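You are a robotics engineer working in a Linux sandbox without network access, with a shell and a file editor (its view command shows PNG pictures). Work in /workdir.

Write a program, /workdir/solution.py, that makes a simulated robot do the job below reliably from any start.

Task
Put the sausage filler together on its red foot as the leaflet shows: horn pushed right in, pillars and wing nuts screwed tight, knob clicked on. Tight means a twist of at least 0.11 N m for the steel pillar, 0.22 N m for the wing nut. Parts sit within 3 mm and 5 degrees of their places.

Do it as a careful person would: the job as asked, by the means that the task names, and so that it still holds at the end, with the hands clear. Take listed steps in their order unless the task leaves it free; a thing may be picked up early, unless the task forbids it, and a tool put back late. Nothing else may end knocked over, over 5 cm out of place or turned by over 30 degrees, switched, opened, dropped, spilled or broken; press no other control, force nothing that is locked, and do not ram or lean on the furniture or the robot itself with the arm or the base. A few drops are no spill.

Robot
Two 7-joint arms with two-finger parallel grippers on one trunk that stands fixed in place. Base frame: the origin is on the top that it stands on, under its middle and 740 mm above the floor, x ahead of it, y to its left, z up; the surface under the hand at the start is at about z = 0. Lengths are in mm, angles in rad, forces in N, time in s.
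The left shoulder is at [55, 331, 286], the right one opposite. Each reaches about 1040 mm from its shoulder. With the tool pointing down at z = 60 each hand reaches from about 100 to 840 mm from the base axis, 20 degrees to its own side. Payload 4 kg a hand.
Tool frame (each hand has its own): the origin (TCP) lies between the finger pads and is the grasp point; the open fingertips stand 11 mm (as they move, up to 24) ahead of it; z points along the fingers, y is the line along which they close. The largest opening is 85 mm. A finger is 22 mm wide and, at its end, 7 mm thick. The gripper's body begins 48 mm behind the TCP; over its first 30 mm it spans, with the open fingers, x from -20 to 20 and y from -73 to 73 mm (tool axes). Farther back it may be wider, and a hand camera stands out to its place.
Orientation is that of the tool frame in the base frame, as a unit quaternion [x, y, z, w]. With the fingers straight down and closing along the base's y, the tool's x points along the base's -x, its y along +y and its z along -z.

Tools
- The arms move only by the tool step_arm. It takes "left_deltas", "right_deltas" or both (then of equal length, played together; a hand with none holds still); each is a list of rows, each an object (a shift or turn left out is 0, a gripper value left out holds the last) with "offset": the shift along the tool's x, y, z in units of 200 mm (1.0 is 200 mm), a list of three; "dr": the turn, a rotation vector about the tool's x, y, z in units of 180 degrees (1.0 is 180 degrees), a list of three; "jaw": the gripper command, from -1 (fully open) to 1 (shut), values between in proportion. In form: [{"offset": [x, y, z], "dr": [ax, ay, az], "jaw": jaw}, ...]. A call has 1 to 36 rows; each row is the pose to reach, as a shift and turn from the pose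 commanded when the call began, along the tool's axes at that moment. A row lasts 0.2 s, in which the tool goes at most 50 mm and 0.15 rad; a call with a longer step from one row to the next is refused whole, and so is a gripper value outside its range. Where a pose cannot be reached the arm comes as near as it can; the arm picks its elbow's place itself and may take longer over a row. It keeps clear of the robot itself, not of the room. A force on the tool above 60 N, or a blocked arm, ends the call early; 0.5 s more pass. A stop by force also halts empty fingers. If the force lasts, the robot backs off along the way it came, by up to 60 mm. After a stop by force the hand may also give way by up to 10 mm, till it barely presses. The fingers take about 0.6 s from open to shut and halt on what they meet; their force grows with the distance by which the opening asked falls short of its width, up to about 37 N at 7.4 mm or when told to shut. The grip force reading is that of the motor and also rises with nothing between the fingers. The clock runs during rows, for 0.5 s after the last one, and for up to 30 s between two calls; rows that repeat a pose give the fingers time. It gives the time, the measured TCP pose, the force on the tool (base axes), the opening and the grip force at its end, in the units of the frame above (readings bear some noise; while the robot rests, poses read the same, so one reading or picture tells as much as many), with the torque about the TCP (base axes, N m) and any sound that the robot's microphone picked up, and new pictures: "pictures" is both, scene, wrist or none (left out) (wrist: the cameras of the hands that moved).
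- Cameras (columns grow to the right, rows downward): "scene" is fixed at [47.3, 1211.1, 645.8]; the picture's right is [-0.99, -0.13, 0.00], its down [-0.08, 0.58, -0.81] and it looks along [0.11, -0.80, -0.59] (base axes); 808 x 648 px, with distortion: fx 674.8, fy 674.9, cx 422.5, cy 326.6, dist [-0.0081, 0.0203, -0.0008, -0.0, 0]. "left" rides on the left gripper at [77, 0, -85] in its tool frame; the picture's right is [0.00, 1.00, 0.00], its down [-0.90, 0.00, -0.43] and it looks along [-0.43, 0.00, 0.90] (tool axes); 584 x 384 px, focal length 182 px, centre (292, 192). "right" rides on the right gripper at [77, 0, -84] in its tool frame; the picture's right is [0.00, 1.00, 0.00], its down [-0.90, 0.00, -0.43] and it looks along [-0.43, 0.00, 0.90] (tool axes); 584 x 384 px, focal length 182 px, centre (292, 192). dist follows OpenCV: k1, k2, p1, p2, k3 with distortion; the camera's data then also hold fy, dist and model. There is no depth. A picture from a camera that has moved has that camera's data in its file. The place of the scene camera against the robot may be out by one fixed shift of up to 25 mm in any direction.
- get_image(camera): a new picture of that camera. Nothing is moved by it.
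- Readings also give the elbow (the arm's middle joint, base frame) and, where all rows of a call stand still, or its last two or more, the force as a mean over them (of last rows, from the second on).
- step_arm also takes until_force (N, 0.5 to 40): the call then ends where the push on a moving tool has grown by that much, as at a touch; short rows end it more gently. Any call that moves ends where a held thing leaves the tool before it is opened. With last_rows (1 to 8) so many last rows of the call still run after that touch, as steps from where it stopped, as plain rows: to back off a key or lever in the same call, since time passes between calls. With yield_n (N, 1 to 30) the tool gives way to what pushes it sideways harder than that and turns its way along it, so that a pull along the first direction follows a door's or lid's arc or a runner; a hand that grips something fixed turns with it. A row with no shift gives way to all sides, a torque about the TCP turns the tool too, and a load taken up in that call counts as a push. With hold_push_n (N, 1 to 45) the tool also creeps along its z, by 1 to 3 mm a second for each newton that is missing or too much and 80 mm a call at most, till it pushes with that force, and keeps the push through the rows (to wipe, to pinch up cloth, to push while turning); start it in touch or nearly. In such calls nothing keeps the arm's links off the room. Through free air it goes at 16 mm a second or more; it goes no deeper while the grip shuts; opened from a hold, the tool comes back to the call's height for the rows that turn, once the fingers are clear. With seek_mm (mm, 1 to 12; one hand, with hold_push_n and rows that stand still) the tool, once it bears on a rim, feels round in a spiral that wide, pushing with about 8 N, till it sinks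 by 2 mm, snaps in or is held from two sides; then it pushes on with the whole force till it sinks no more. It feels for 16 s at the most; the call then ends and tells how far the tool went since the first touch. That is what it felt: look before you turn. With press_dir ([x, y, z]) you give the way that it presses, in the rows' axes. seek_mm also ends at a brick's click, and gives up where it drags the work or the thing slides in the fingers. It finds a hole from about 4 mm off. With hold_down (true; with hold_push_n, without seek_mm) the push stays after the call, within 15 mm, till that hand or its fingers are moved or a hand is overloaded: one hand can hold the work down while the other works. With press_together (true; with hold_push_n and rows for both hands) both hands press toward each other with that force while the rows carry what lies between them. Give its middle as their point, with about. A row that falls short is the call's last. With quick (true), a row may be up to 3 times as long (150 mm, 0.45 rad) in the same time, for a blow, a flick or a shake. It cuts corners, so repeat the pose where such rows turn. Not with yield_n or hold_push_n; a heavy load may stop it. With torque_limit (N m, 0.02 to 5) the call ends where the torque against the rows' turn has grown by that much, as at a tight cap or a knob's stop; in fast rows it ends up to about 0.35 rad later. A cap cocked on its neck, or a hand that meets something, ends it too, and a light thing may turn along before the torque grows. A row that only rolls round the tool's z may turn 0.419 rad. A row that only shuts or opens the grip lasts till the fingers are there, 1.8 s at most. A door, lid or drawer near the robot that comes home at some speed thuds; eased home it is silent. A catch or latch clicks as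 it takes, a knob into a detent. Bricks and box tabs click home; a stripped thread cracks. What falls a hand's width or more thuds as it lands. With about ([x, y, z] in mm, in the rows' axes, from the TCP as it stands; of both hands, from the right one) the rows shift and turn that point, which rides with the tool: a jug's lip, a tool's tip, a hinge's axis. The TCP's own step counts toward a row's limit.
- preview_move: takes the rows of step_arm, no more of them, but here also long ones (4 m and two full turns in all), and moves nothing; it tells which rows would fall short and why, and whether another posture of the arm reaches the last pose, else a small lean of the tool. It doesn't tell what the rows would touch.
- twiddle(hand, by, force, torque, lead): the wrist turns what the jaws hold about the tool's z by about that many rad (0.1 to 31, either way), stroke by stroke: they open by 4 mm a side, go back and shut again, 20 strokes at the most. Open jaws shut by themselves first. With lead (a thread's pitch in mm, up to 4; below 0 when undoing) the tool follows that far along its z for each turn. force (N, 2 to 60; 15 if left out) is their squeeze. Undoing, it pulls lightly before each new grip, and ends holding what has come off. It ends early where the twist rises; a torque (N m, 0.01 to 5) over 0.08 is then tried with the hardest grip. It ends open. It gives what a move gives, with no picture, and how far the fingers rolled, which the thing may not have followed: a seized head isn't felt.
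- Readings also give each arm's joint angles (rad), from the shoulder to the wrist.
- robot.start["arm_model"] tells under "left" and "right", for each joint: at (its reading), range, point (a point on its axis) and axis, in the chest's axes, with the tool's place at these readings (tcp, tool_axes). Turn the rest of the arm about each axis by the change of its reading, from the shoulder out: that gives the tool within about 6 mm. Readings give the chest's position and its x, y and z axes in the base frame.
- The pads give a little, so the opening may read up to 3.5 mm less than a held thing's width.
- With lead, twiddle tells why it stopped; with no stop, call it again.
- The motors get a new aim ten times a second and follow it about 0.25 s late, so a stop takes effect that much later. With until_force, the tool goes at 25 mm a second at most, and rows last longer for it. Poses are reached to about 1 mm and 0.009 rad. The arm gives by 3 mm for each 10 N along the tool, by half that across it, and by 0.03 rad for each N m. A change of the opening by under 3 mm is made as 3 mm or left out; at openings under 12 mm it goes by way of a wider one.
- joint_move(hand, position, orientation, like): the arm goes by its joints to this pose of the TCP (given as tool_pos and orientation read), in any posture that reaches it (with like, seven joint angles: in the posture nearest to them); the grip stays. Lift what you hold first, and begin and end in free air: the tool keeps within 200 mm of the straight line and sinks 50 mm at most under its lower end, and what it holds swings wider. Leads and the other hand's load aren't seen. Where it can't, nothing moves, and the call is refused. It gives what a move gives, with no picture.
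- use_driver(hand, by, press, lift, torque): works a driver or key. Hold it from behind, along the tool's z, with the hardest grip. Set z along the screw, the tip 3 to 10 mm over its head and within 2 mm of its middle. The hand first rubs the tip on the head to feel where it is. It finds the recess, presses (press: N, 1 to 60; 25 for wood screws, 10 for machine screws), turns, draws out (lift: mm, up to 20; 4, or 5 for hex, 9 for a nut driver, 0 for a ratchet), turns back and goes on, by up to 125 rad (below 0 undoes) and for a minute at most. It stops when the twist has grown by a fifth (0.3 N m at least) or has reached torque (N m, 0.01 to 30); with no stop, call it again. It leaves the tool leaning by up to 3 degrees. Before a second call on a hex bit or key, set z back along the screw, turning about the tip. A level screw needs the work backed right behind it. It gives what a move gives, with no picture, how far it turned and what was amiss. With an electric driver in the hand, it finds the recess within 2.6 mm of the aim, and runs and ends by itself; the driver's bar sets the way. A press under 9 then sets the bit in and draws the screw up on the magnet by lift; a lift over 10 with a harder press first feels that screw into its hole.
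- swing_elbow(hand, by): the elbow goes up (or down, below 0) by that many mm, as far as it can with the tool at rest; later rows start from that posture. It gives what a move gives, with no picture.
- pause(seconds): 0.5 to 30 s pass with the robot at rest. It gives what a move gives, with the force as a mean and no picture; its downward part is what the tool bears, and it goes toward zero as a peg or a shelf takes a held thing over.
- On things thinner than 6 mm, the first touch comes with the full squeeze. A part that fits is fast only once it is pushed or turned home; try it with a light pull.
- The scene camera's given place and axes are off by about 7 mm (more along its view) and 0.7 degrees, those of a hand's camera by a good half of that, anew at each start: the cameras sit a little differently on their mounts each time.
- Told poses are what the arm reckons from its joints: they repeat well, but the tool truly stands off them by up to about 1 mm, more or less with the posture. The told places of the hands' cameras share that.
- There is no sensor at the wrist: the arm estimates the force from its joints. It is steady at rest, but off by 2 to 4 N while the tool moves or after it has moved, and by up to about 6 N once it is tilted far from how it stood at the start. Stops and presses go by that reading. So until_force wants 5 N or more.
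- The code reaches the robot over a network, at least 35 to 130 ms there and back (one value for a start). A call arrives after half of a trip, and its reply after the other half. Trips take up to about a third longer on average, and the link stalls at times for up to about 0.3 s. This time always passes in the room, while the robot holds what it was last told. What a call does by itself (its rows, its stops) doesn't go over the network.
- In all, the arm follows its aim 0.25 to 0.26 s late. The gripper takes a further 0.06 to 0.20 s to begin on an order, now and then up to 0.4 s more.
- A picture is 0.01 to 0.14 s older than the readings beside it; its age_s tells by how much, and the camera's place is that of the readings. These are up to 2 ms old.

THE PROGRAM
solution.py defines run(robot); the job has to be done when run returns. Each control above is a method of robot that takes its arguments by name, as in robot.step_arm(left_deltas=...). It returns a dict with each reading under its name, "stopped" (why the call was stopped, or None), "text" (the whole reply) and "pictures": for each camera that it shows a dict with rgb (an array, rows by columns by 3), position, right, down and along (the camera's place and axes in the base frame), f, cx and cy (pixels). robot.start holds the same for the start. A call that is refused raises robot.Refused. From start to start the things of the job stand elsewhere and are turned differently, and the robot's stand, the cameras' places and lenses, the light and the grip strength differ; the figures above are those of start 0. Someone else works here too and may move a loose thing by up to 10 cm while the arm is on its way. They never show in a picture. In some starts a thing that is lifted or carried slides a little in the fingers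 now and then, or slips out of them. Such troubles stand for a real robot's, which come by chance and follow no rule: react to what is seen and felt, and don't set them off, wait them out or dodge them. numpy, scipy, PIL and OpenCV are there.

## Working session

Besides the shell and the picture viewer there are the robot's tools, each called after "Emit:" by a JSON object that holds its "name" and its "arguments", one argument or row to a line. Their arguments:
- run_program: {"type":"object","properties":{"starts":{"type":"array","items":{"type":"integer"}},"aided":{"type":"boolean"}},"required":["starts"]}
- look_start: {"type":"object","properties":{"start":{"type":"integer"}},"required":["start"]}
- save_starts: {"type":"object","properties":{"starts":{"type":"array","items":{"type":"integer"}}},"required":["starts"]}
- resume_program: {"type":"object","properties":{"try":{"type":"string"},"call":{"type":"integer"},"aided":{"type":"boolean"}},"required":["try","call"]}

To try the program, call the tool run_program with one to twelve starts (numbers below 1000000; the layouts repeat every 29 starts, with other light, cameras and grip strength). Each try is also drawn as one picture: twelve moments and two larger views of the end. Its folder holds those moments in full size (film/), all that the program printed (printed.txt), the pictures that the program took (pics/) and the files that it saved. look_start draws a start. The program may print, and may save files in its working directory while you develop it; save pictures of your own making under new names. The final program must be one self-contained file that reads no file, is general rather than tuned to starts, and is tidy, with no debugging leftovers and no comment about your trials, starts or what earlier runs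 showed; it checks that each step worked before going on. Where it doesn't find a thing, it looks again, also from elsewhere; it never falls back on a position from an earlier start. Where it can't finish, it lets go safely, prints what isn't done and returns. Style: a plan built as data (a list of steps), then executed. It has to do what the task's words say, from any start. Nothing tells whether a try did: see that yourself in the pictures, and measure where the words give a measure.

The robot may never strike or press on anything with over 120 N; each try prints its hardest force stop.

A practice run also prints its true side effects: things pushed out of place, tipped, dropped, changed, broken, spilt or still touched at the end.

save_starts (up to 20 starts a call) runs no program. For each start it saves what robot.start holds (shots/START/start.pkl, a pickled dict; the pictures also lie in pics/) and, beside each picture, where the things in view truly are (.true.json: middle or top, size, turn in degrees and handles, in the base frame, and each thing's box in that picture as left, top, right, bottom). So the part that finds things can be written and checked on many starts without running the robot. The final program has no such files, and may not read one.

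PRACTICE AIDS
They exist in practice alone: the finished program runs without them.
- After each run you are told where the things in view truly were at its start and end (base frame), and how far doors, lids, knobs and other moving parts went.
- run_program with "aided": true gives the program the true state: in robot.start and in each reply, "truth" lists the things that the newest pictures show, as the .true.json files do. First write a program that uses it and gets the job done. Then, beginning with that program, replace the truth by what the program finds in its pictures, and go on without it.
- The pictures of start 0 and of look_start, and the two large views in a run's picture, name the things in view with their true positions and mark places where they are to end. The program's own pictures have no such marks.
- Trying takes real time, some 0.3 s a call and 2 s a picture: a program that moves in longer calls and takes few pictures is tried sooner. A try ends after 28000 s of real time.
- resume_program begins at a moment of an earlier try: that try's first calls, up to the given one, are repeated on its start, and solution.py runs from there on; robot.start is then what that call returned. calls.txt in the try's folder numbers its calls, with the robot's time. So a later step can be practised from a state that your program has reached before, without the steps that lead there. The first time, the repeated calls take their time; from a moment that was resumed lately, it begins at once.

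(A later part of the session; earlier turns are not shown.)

```bash
cd /workdir && cat src/70_job.py src/90_plan.py
```

```text
# ------------------------------------------------------------------ moving about

OVER_PARTS, SHORT_WAY = 178.0, 150.0
HELD_FAST = np.array([2, 0.3, 0.4, 0.005, 0.03, 0.02])
HELD_LOOSELY = np.array([5, 0.3, 5, 0.005, 0.2, 0.02])


@dataclass
class Cargo:
    """A part in the fingers, with its pose in the tool's axes."""

    part: Part
    grip: Grip
    held: Pose


class Hands:
    """Looks, takes and carries, with one arm at a time while the other waits at the side."""

    def __init__(self, rig, bench):
        self.rig, self.bench = rig, bench
        self.arm = self.cargo = None

    def bulk(self):
        """Points on the hand and on what it holds, in the tool's axes."""
        cargo = self.cargo
        if not cargo:
            return hand_points(WIDEST)
        return np.vstack([hand_points(cargo.grip.opening), cargo.held.apply(cargo.part.kind.shape.points)])

    def free_level(self, poses, floor):
        """The lowest height at which the hand and what it holds clear the floor and all things at these poses."""
        room, points = self.bench.room(self.cargo and self.cargo.part), self.bulk()
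        lack = max(max(room.overlap(placed, 20) + 25, floor - placed[:, 2].min())
                   for placed in (pose.apply(points) for pose in poses))
        return min(HIGH + 20, poses[0].p[2] + lack)

    def fly(self, goal, floor):
        """Go to the pose, or as low over it as is free."""
        arm, height = self.arm, goal.p[2] if self.cargo else HIGH - 70
        level = self.free_level(arm.way(arm.pose.at_height(height), goal.at_height(height)), floor)
        start = min(level + arm.sag, HIGH + 20)
        if arm.pose.p[2] < start - 5:
            arm.rise(start)
        if not self.cargo and arm.opening < WIDEST - 2:
            arm.grip(WIDEST)
        arm.swing(goal.at_height(max(level, goal.p[2])))

    def fly_over(self, goal):
        """Fly the empty hand above all loose parts, and on a long way also above tall things not charted."""
        if length((goal.p - self.arm.pose.p)[:2]) > SHORT_WAY:
            self.fly(goal, TALLEST)
            if self.arm.pose.p[2] < goal.p[2] + 15:
                return
        self.fly(goal, OVER_PARTS)

    def descend(self, goal):
        """Go straight down to the pose, on guard for a touch."""
        if self.arm.feel(goal.moved(4 * Z), 9, pace=5):
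            raise Obstacle(f"something is in the way at {self.arm.pose.p.round()}")
        self.arm.move(goal)

    def park(self):
        arm = self.arm
        self.fly_over(arm.perch(arm.shoulder + 570 * heading(1.2 * arm.outward)).moved(40 * Z))

    def use(self, arm):
        if self.arm not in (None, arm):
            self.park()
        self.arm = arm

    def sweep(self, arm, shift):
        """Pictures from a zigzag along this arm's half of the table."""
        self.use(arm)
        views = []
        for k, y in enumerate(np.arange(-30, 900, 60)):
            go = arm.move if k % 5 else self.fly_over
            go(Pose(np.array([310 + shift + 25 * (-1) ** k, arm.outward * y, HIGH + 10]),
                    pointing_down(arm.outward * PI / 2, -max(0, y - 600) / 600)))
            views.append(arm.look())
        return views

    def circle(self, arm, point):
        """Pictures from four sides, with the hand as low over the point as is safe."""
        self.use(arm)
        poses = [arm.perch(point, roll) for roll in (-2.3, -0.8, 0.8, 2.3)]
        level, views = self.free_level(poses, OVER_PARTS), []
        for pose in poses:
            self.fly_over(pose.at_height(level))
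            views.append(arm.look())
        return views

    def check_place(self, part, view, least=SEEN):
        before = part.middle
        shown = self.bench.confirm(part, [view], least)
        part.lost |= part.distance(before) > 8
        if part.lost:
            raise Trouble(f"the {part.kind.name} is not where it was")
        return shown

    def glance(self, wanted, least=SEEN):
        """See that this part and the tall ones near the hand still stand where they did; tells how well it shows."""
        view = self.arm.look()
        for part in self.bench.loose(wanted):
            corners = part.pose.apply(part.kind.shape.corners)
            if corners[:, 2].max() > 40 and part.distance(view.tool.p) < 180 and view.shows(corners).mean() > 0.9:
                self.check_place(part, view)
        return self.check_place(wanted, view, least)

    def approach(self, move, tool):
        """Come down to just over the tool's pose, given in the part's axes, and see on the way where the part lies."""
        arm, part = move.arm, move.part
        self.use(arm)
        self.fly_over(part.pose @ tool)
        shown = self.glance(part)
        arm.move((part.pose @ tool).at_height(arm.pose.p[2]), move.grip.opening)
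        self.descend((part.pose @ tool).moved(45 * Z))
        self.glance(part, max(SEEN, shown / 2))

    def drag(self, move):
        """Press the fingertips on the part and pull it over the table; it then has to be found anew."""
        arm, part, pull = move.arm, move.part, move.end.p - move.start.p
        tool = part.pose.inverse() @ move.start @ move.grip.tool
        self.approach(move, tool)
        part.lost = True
        self.descend((part.pose @ tool).moved(6 * Z))
        arm.feel((part.pose @ tool).moved(max(-12, 2 - move.start.p[2]) * Z), 5)
        downward = (-arm.pose.R[2]).tolist()
        arm.play([arm.pose] * 5 + line(arm.pose, arm.pose.moved(pull), 4), hold_push_n=8, press_dir=downward)
        arm.move(arm.pose.moved(40 * Z))

    def take(self, move):
        arm, part, pinch = move.arm, move.part, move.grip.pinch
        part.pose = move.start
        self.approach(move, move.grip.tool)
        try:
            self.descend(part.pose @ move.grip.tool)
            arm.grip(pinch.squeeze)
            if abs(arm.opening - pinch.width) > 3:
                raise Trouble(f"the grip on the {part.kind.name} reads {arm.opening} mm")
        except Trouble:
            self.bench.give_up(part)
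            raise
        meant, actual = move.grip.tool.inverse(), arm.pose.inverse() @ part.pose
        slide = (actual.apply(pinch.point) - meant.apply(pinch.point)) * (1, 0, 1)
        held = meant.nudged(np.r_[slide, turn_of(actual.R @ meant.R.T) * Y], np.array(pinch.point))
        self.cargo = Cargo(part, move.grip, held)

    def holds(self):
        pinch = self.cargo and self.cargo.grip.pinch
        return pinch and self.arm.opening > max(pinch.squeeze + 1.2, pinch.width / 2)

    def see_cargo(self):
        """Find how the part sits in the fingers, where it may have slid or, if long, swung; tells whether it shows."""
        view, cargo = self.arm.look(), self.cargo
        shape, pinched = cargo.part.kind.shape, np.array(cargo.grip.pinch.point, float)

        def from_guess(drop, swing, spread=HELD_LOOSELY):
            guess = (view.tool @ cargo.held.nudged(np.r_[0 * Y, swing * Y], pinched)).moved(-drop * Z)
            return fit(shape, guess, [view], spread, (4, 3, 2, 1.5, 1.5), view.tool.R, pinched)

        swings = (-0.5, -0.25, 0.25, 0.5) if length(pinched) > 80 else ()
        fast = from_guess(0, 0, HELD_FAST)
        loose = best_of([from_guess(drop, 0) for drop in (0, 5, 10)] + [from_guess(0, swing) for swing in swings])
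        seen = loose if loose.support > max(FAIRLY_SEEN, 1.65 * fast.support) else fast
        if seen.support > SEEN:
            cargo.held = view.tool.inverse() @ seen.pose
        return seen.support > SEEN

    def carry_over(self, pose):
        """Bring the part over this pose by the way on which it would fall least far."""
        arm, goal = self.arm, pose @ self.cargo.held.inverse()
        first, second = Airway(arm, self.bulk(), arm.pose, goal).lowest(self.bench, self.cargo.part)
        try:
            arm.follow([first[0].at_height(max(first[0].p[2], arm.pose.p[2])), *first[1:]])
            self.fly(second[0], OVER_TABLE)
            arm.follow(second)
        except Hindrance:
            self.fly(goal, OVER_TABLE)
        if not self.holds():
            raise Trouble("the fingers are empty")

    def let_go(self, pose):
        self.arm.grip(self.cargo.grip.opening)
        self.cargo.part.pose, self.cargo = pose, None

    def set_down(self, pose):
        """Lower the part till it touches, and let go; it counts as lost if it did not come down as meant."""
        arm, cargo = self.arm, self.cargo
        self.carry_over(pose)
        early = arm.feel(pose.moved(16 * Z) @ cargo.held.inverse(), 9, pace=5)
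        cargo.part.lost = early or not self.see_cargo()
        if not early:
            arm.feel(pose.moved(-30 * Z) @ cargo.held.inverse(), 5)
        self.let_go(pose)
        if cargo.part.lost:
            raise Trouble(f"the {cargo.part.kind.name} did not come down as meant")


# ------------------------------------------------------------------ fitting

PITCH, CATCH_TURN = 1.25, 3.0
ATTEMPTS = 12
SPIRAL = [0.72 * np.sqrt(k) * heading(2.4 * k) for k in range(1, 50)]
HOPS = [0.012 * Z, -0.012 * Z, *SPIRAL[:16], 0.024 * Z, -0.024 * Z, *SPIRAL[16:]]  # two shifts and a turn


class Job(Hands):
    """Carries out the steps of a plan, checks each, and sets right what has gone wrong."""

    def __init__(self, robot, plan):
        rig = Rig(robot)
        shoulders = [arm.shoulder for arm in rig.arms]
        super().__init__(rig, Bench([step.kind for step in plan], rig.readings["chest position"], shoulders))
        self.plan, self.planner, self.missing, self.doubts = plan, None, [], []
        self.feet = {}  # the foot's pose as each arm reckons it

    def get_bearings(self):
        """Find the foot, true up the hands' cameras on it, find the parts and chart all else."""
        bench, foot = self.bench, self.bench.foot
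        for self.arm in reversed(self.rig.arms):
            self.park()
        for shift in (0, -40, 40):
            sweeps = {arm: self.sweep(arm, shift) for arm in self.rig.arms}
            views = sum(sweeps.values(), [])
            bench.search(Overview(views, (310, 0), (200, 760)), [foot])
            if not foot.lost:
                break
        else:
            raise Trouble("the foot is not to be seen")
        bench.chart(sweeps.values())
        for arm in reversed(self.rig.arms):
            if foot.distance(arm.shoulder) < 700:
                near = [view for view in sweeps[arm] if foot.distance(view.camera().p) < 200]
                foot.pose = self.feet[arm] = fit(FOOT, foot.pose, self.circle(arm, foot.pose.p) + near, ON_TABLE,
                                                 (12, 8, 6, 4, 3, 2, 1.5, 1.5), lens=arm.lens).pose
        bench.search(self.kit_overview(views), bench.parts)
        bench.chart(sweeps.values())
        assembly = [(KINDS[step.kind].shape, foot.pose @ step.seat.moved(k * step.entry * step.out))
                    for step in self.plan for k in (0, 1)]
        self.planner = Planner(bench, list(self.feet), assembly)

    def kit_overview(self, views):
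        foot = self.bench.foot
        near = [view for view in views if foot.distance(view.camera().p) < 620]
        return Overview(near, (280, foot.pose.p[1]), (300, 450))

    def look_round(self, point, step=None):
        """Check the things near the point, and look for those that are lost there and on the step's seat."""
        arm = min(self.feet, key=lambda arm: length((arm.perch(point).p - point)[:2]) + 20 * (arm is not self.arm))
        bench, views = self.bench, self.circle(arm, point)
        for part in bench.parts[1:]:
            if step and part.lost and part.pose and part.kind.name == step.kind and step.out is Z:
                seat = self.feet[arm] @ step.seat
                if part.distance(seat.p) < 30:
                    bench.seek_on_seat(part, seat, step.entry, views)
            elif not part.lost and not part.fitted and part.distance(point) < 150:
                bench.confirm(part, views)
        bench.search(Overview(views, point, (230, 230), bench.things()), bench.parts, strayed=True)

    def recover(self, step):
        """After trouble: put down what the hand holds, and look where things have gone."""
        place, dropped = self.arm.pose.p, self.cargo and not self.holds()
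        if dropped:
            self.cargo.part.lost = True
            self.let_go(self.bench.landing(self.cargo.part, self.arm.pose @ self.cargo.held))
        elif self.cargo:
            self.see_cargo()
            self.set_down(self.planner.spot_for(self.arm, self.cargo))
        else:
            self.arm.grip(max(self.arm.opening, min(self.arm.opening + 12, 40)))
        self.look_round(place, step if dropped and not step.drop else None)
        for part in self.bench.parts:
            if part.lost and part.pose and part.distance(place) > 100:
                self.look_round(part.middle)
            part.pose = None if part.lost else part.pose

    def look_everywhere(self, shift, least):
        bench, views = self.bench, sum((self.sweep(arm, shift) for arm in self.feet), [])
        overview = Overview(views, (300, bench.foot.pose.p[1]), (360, 700), bench.things())
        bench.search(overview, bench.parts, strayed=True, least=least)

    def find(self, name):
        """Sweep the table anew for parts that have gone missing; there has to be a loose one of this kind."""
        bench = self.bench

        def at_hand():
            return any(part.kind.name == name for part in bench.loose())

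        for shift, least in ((-40, LIKELY), (40, LIKELY / 2)):
            if not at_hand() or any(part.lost and part not in self.missing for part in bench.parts[2:]):
                self.look_everywhere(shift, least)
        self.missing = [part for part in bench.parts if part.lost]
        if not at_hand():
            bench.letdowns.clear()
            raise Trouble(f"no loose {name} is to be seen")

    def insert(self, step, seat):
        """Feel the part into its seat, and step aside a little wherever it catches."""
        arm, out, across = self.arm, self.feet[self.arm].R @ step.out, self.feet[self.arm].R[:, 1]
        self.carry_over(seat.moved(step.entry * out))
        self.descend(seat.moved(step.entry * out + 14 * Z) @ self.cargo.held.inverse())
        if not self.see_cargo():
            raise Trouble(f"the {step.kind} does not show in the fingers")
        to_tool = self.cargo.held.inverse()
        if step.threaded and -to_tool.R[2, 2] < np.cos(0.1):
            raise Trouble(f"the {step.kind} sits askew in the fingers")
        aim, centre, gap, hops, rim = seat, seat, step.entry, iter(HOPS), 0
        for lift in (8, 4):
            arm.move(aim.moved(gap * out + lift * Z) @ to_tool)
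        while True:
            arm.move(aim.moved(gap * out) @ to_tool)
            for force in (step.force, 2.5 * step.force):
                arm.feel(aim.moved(-3 * out) @ to_tool, force)
                short = ((arm.pose @ self.cargo.held).p - seat.p) @ out
                if not step.proud < short < step.snug:
                    break
            rim = max(rim, short)
            if short < max(step.proud, rim - 2.5) and self.catch_thread() if step.threaded else short < step.proud:
                return
            if short < gap - 15:
                centre, hops, rim = aim, iter(HOPS), short
            gap, hop = max(rim, step.proud) + 4, next(hops, None)
            arm.move(arm.pose.moved(((step.entry if hop is None else gap) + 4 - short) * out))
            if hop is None:
                raise Trouble(f"the {step.kind} does not go in")
            aim = centre.nudged(np.r_[hop[0] * across + hop[1] * np.cross(across, out), hop[2] * out])
            arm.move(aim.moved((gap + 4) * out) @ to_tool)

    def catch_thread(self):
        """Give the part its first half turn under a light push; tells whether it then holds a pull."""
        arm, foot_of_part = self.arm, self.cargo.held.p
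        turned = arm.pose.nudged(np.r_[0, 0, 0, -CATCH_TURN * Z], foot_of_part)
        arm.play(line(arm.pose, turned, about=foot_of_part), hold_push_n=8)
        pressed = arm.pose
        arm.feel(pressed.moved(7 * Z), 18, pace=1.5)
        return arm.pose.p[2] < pressed.p[2] + 1.0

    def tighten_pillar(self, part, grip):
        self.arm.move(Pose((part.pose @ grip.tool).p + 3 * Z, pointing_down(self.arm.pose.yaw)))
        for _ in range(5):
            reply = self.rig.call("twiddle", hand=self.arm.side, by=28, force=20, torque=0.3, lead=PITCH)
            if "rose to the torque" in reply["text"] and reply["fingers rolled"] < 0.06:
                return
        raise Trouble("the pillar does not come tight")

    def tighten_nut(self, part, grip):
        """Half turns with a wide new grip for each, till the wings force the fingers apart, which takes 0.4 N m."""
        arm = self.arm
        for stroke in range(14):
            arm.grip(48)
            arm.spin(PI)
            arm.move(Pose((part.pose @ grip.tool).p + max(0, 5 - stroke * PITCH / 2) * Z, pointing_down(arm.pose.yaw)))
            arm.grip(0)
            snug, halfway, wary = arm.opening, arm.pose.yaw - PI / 2, stroke > 7
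            if abs(snug - grip.pinch.width) > 2:
                raise Trouble("the wings are not between the fingers")
            for _ in range(30):
                left = PI / 2 + wrap(arm.pose.yaw - halfway)
                if left < 0.06:
                    break
                wary |= arm.spin(-0.12 if wary else -left, torque_limit=0.45)
                if arm.opening > snug + 0.8:
                    part.pose = upright(*part.pose.p, arm.pose.yaw)
                    return arm.grip(grip.opening)
        raise Trouble("the wing nut does not come tight")

    def press_ring(self, part, _):
        """Push it down the spigot with a fingertip on either side, first on the line along which it was held."""
        arm = self.arm
        held = arm.pose.yaw - wrap(arm.pose.yaw - self.feet[arm].yaw - PI / 4, PI / 2)
        across = held + np.copysign(PI / 2, wrap(arm.perch(part.pose.p).yaw - held))
        for force, yaw in product((9, 16), (held, across)):
            down = Pose(part.pose.apply(RING.corners.max(0) * Z) + fingertip(55) * Z, pointing_down(yaw))
            self.fly_over(down)
            arm.move(down.at_height(arm.pose.p[2]), 46)
            self.descend(down.moved(26 * Z))
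            arm.feel(down, 6)
            for opening in (46, 51, 55):
                arm.play([down.at_height(arm.pose.p[2])] * 6, opening, hold_push_n=force)
            short = arm.pose.p[2] - down.p[2]
            arm.grip(66)
            if short < -6.5:
                raise Trouble("the ring is not to be felt on the spigot")
            if short < 2:
                return
        raise Trouble("the ring does not go down the spigot")

    def press_knob(self, part, _):
        arm = self.arm
        over = Pose(part.pose.apply(KNOB.corners.max(0) * Z) + (fingertip(0) + 5) * Z, pointing_down(arm.pose.yaw))
        arm.move(arm.pose.at_height(over.p[2] + 20))
        arm.move(over.moved(20 * Z), 0)
        self.descend(over)
        for push in (12, 24, 36, 45):
            arm.play([arm.pose] * 6, hold_push_n=push)
            if self.rig.snaps:
                return
        raise Trouble("the knob does not click")

    def shows_in_place(self, part):
        """Whether the part is seen where it belongs, from more sides if the first picture leaves doubt."""
        arm = self.arm
        arm.rise(max(arm.pose.p[2] + 30, self.free_level([arm.pose], 0)))
        arm.grip(WIDEST)
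        for look in (lambda: [arm.look()], lambda: self.circle(arm, part.middle)):
            seen = locate(part.kind, part.pose, look(), (6, 4, 2.5, 1.5, 1.5), self.bench.screens(part), ON_SEAT)
            if seen.support > FAIRLY_SEEN and length(seen.pose.apply(part.kind.shape.middle) - part.middle) < 4:
                return True
        return False

    def follow_up(self, part, doubt):
        """After a failed check: fit the part anew if it lies on the table, else leave it and note the doubt."""
        seat = part.pose
        part.fitted, part.lost = False, True
        self.look_round(seat.p)
        if part.lost:
            self.look_everywhere(-40, LIKELY)
        if not part.lost:
            raise doubt
        part.pose, part.fitted, part.lost = seat, True, False
        self.doubts.append(str(doubt))

    def carry_out(self, step):
        """Make the next move for this step; tells whether it was the one that fits the part."""
        self.find(step.kind)
        move = self.planner.next_move(step)
        setbacks, self.rig.snaps = self.planner.setbacks, 0
        setbacks[move.part, move.arm, id(move.grip)] += 0.5
        try:
            (self.take if move.grip.opening else self.drag)(move)
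        except (Hindrance, Obstacle) as trouble:
            setbacks[move.part, move.arm] += EXTRA_MOVE * isinstance(trouble, Hindrance)
            setbacks[move.part, move.arm, id(move.grip)] += EXTRA_MOVE
            raise
        if not self.cargo:
            self.recover(step)
            return False
        if not move.fits:
            self.set_down(move.end)
            return False
        seat = self.feet[self.arm] @ self.bench.foot.pose.inverse() @ move.end
        try:
            self.insert(step, seat)
        except Trouble:
            fell_on_seat = not self.holds() and length(((self.arm.pose @ self.cargo.held).p - seat.p)[:2]) < 15
            if not (step.drop and fell_on_seat):
                raise
        self.let_go(upright(*seat.p, (self.arm.pose @ self.cargo.held).yaw))
        move.part.fitted = True
        try:
            if step.secure:
                step.secure(self, move.part, move.grip)
            if not self.shows_in_place(move.part):
                raise Trouble(f"the {step.kind} does not show in its place")
        except Trouble as doubt:
            self.follow_up(move.part, doubt)
        return True

    def do(self, step):
        troubles, upset = 0, False
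        for _ in range(3 * ATTEMPTS):
            try:
                if upset:
                    self.recover(step)
                    upset = False
                if self.carry_out(step):
                    return
            except Trouble as trouble:
                print(f"{step.kind}: {trouble}")
                troubles, upset = troubles + 1, True
                if troubles == ATTEMPTS:
                    break
        raise Trouble(f"the {step.kind} could not be fitted")

    def withdraw(self):
        """Put down whatever the hand still holds, and take it out of the way."""
        with suppress(Trouble):
            if self.holds():
                self.set_down(self.planner.spot_for(self.arm, self.cargo))
        with suppress(Trouble):
            if self.holds():
                self.arm.feel(self.arm.pose.at_height(0), 5, pace=5)
                self.let_go(self.arm.pose @ self.cargo.held)
        with suppress(Trouble):
            if self.arm:
                self.park()
# ------------------------------------------------------------------ the plan

Step = namedtuple("Step", [
    "kind", "seat",  # the kind of part, and its seat on the foot
    "entry",  # how far out it is lined up
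    "proud",  # how far out it may stop when it has gone in
    "secure",  # what makes it fast
    "threaded",
    "ways",  # in how many positions round its axis it may go on, if not in all that look alike
    "drop",  # how far out the hand has to let go
    "force",  # the push that feels it in
    "snug",  # from how far out it may need a firmer push
    "out"], defaults=[None, False, 0, 0, 6, 0, Z])

PLAN = [
    Step("horn", upright(-89, 0, 21.5), 34, 3, force=8, out=-X),
    Step("pillar", upright(0, -STUD_SPAN, BOSS_TOP), 15, 6, Job.tighten_pillar, threaded=True, ways=ROUND),
    Step("pillar", upright(0, STUD_SPAN, BOSS_TOP), 15, 6, Job.tighten_pillar, threaded=True, ways=ROUND),
    Step("ring", upright(0, 0, SHOULDER, PI / 4), 27, 19.5, Job.press_ring, ways=4, drop=17),
    Step("barrel", upright(0, 0, 63), 20, 8.5, force=9),
    Step("piston", upright(0, 0, SPIGOT_TOP), 86, 15),
    Step("crossbar", upright(0, 0, 154, PI / 2), 60, 12),
    Step("nut", upright(0, -STUD_SPAN, 168), 14, 12, Job.tighten_nut, threaded=True, ways=ROUND),
    Step("nut", upright(0, STUD_SPAN, 168), 14, 12, Job.tighten_nut, threaded=True, ways=ROUND),
    Step("buffer", upright(0, 0, 168), 46, 10, snug=32),
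    Step("knob", upright(0, 0, 193), 21, 9, Job.press_knob),
]


def run(robot):
    job, left = Job(robot, PLAN), list(PLAN)
    try:
        job.get_bearings()
        while left:
            job.do(left[0])
            print(f"{left.pop(0).kind}: done")
    except Trouble as trouble:
        print(f"Stopped, as {trouble}. Not done: {', '.join(step.kind for step in left)}.")
    job.withdraw()
    for doubt in job.doubts:
        print(f"Perhaps not done: {doubt}.")
```

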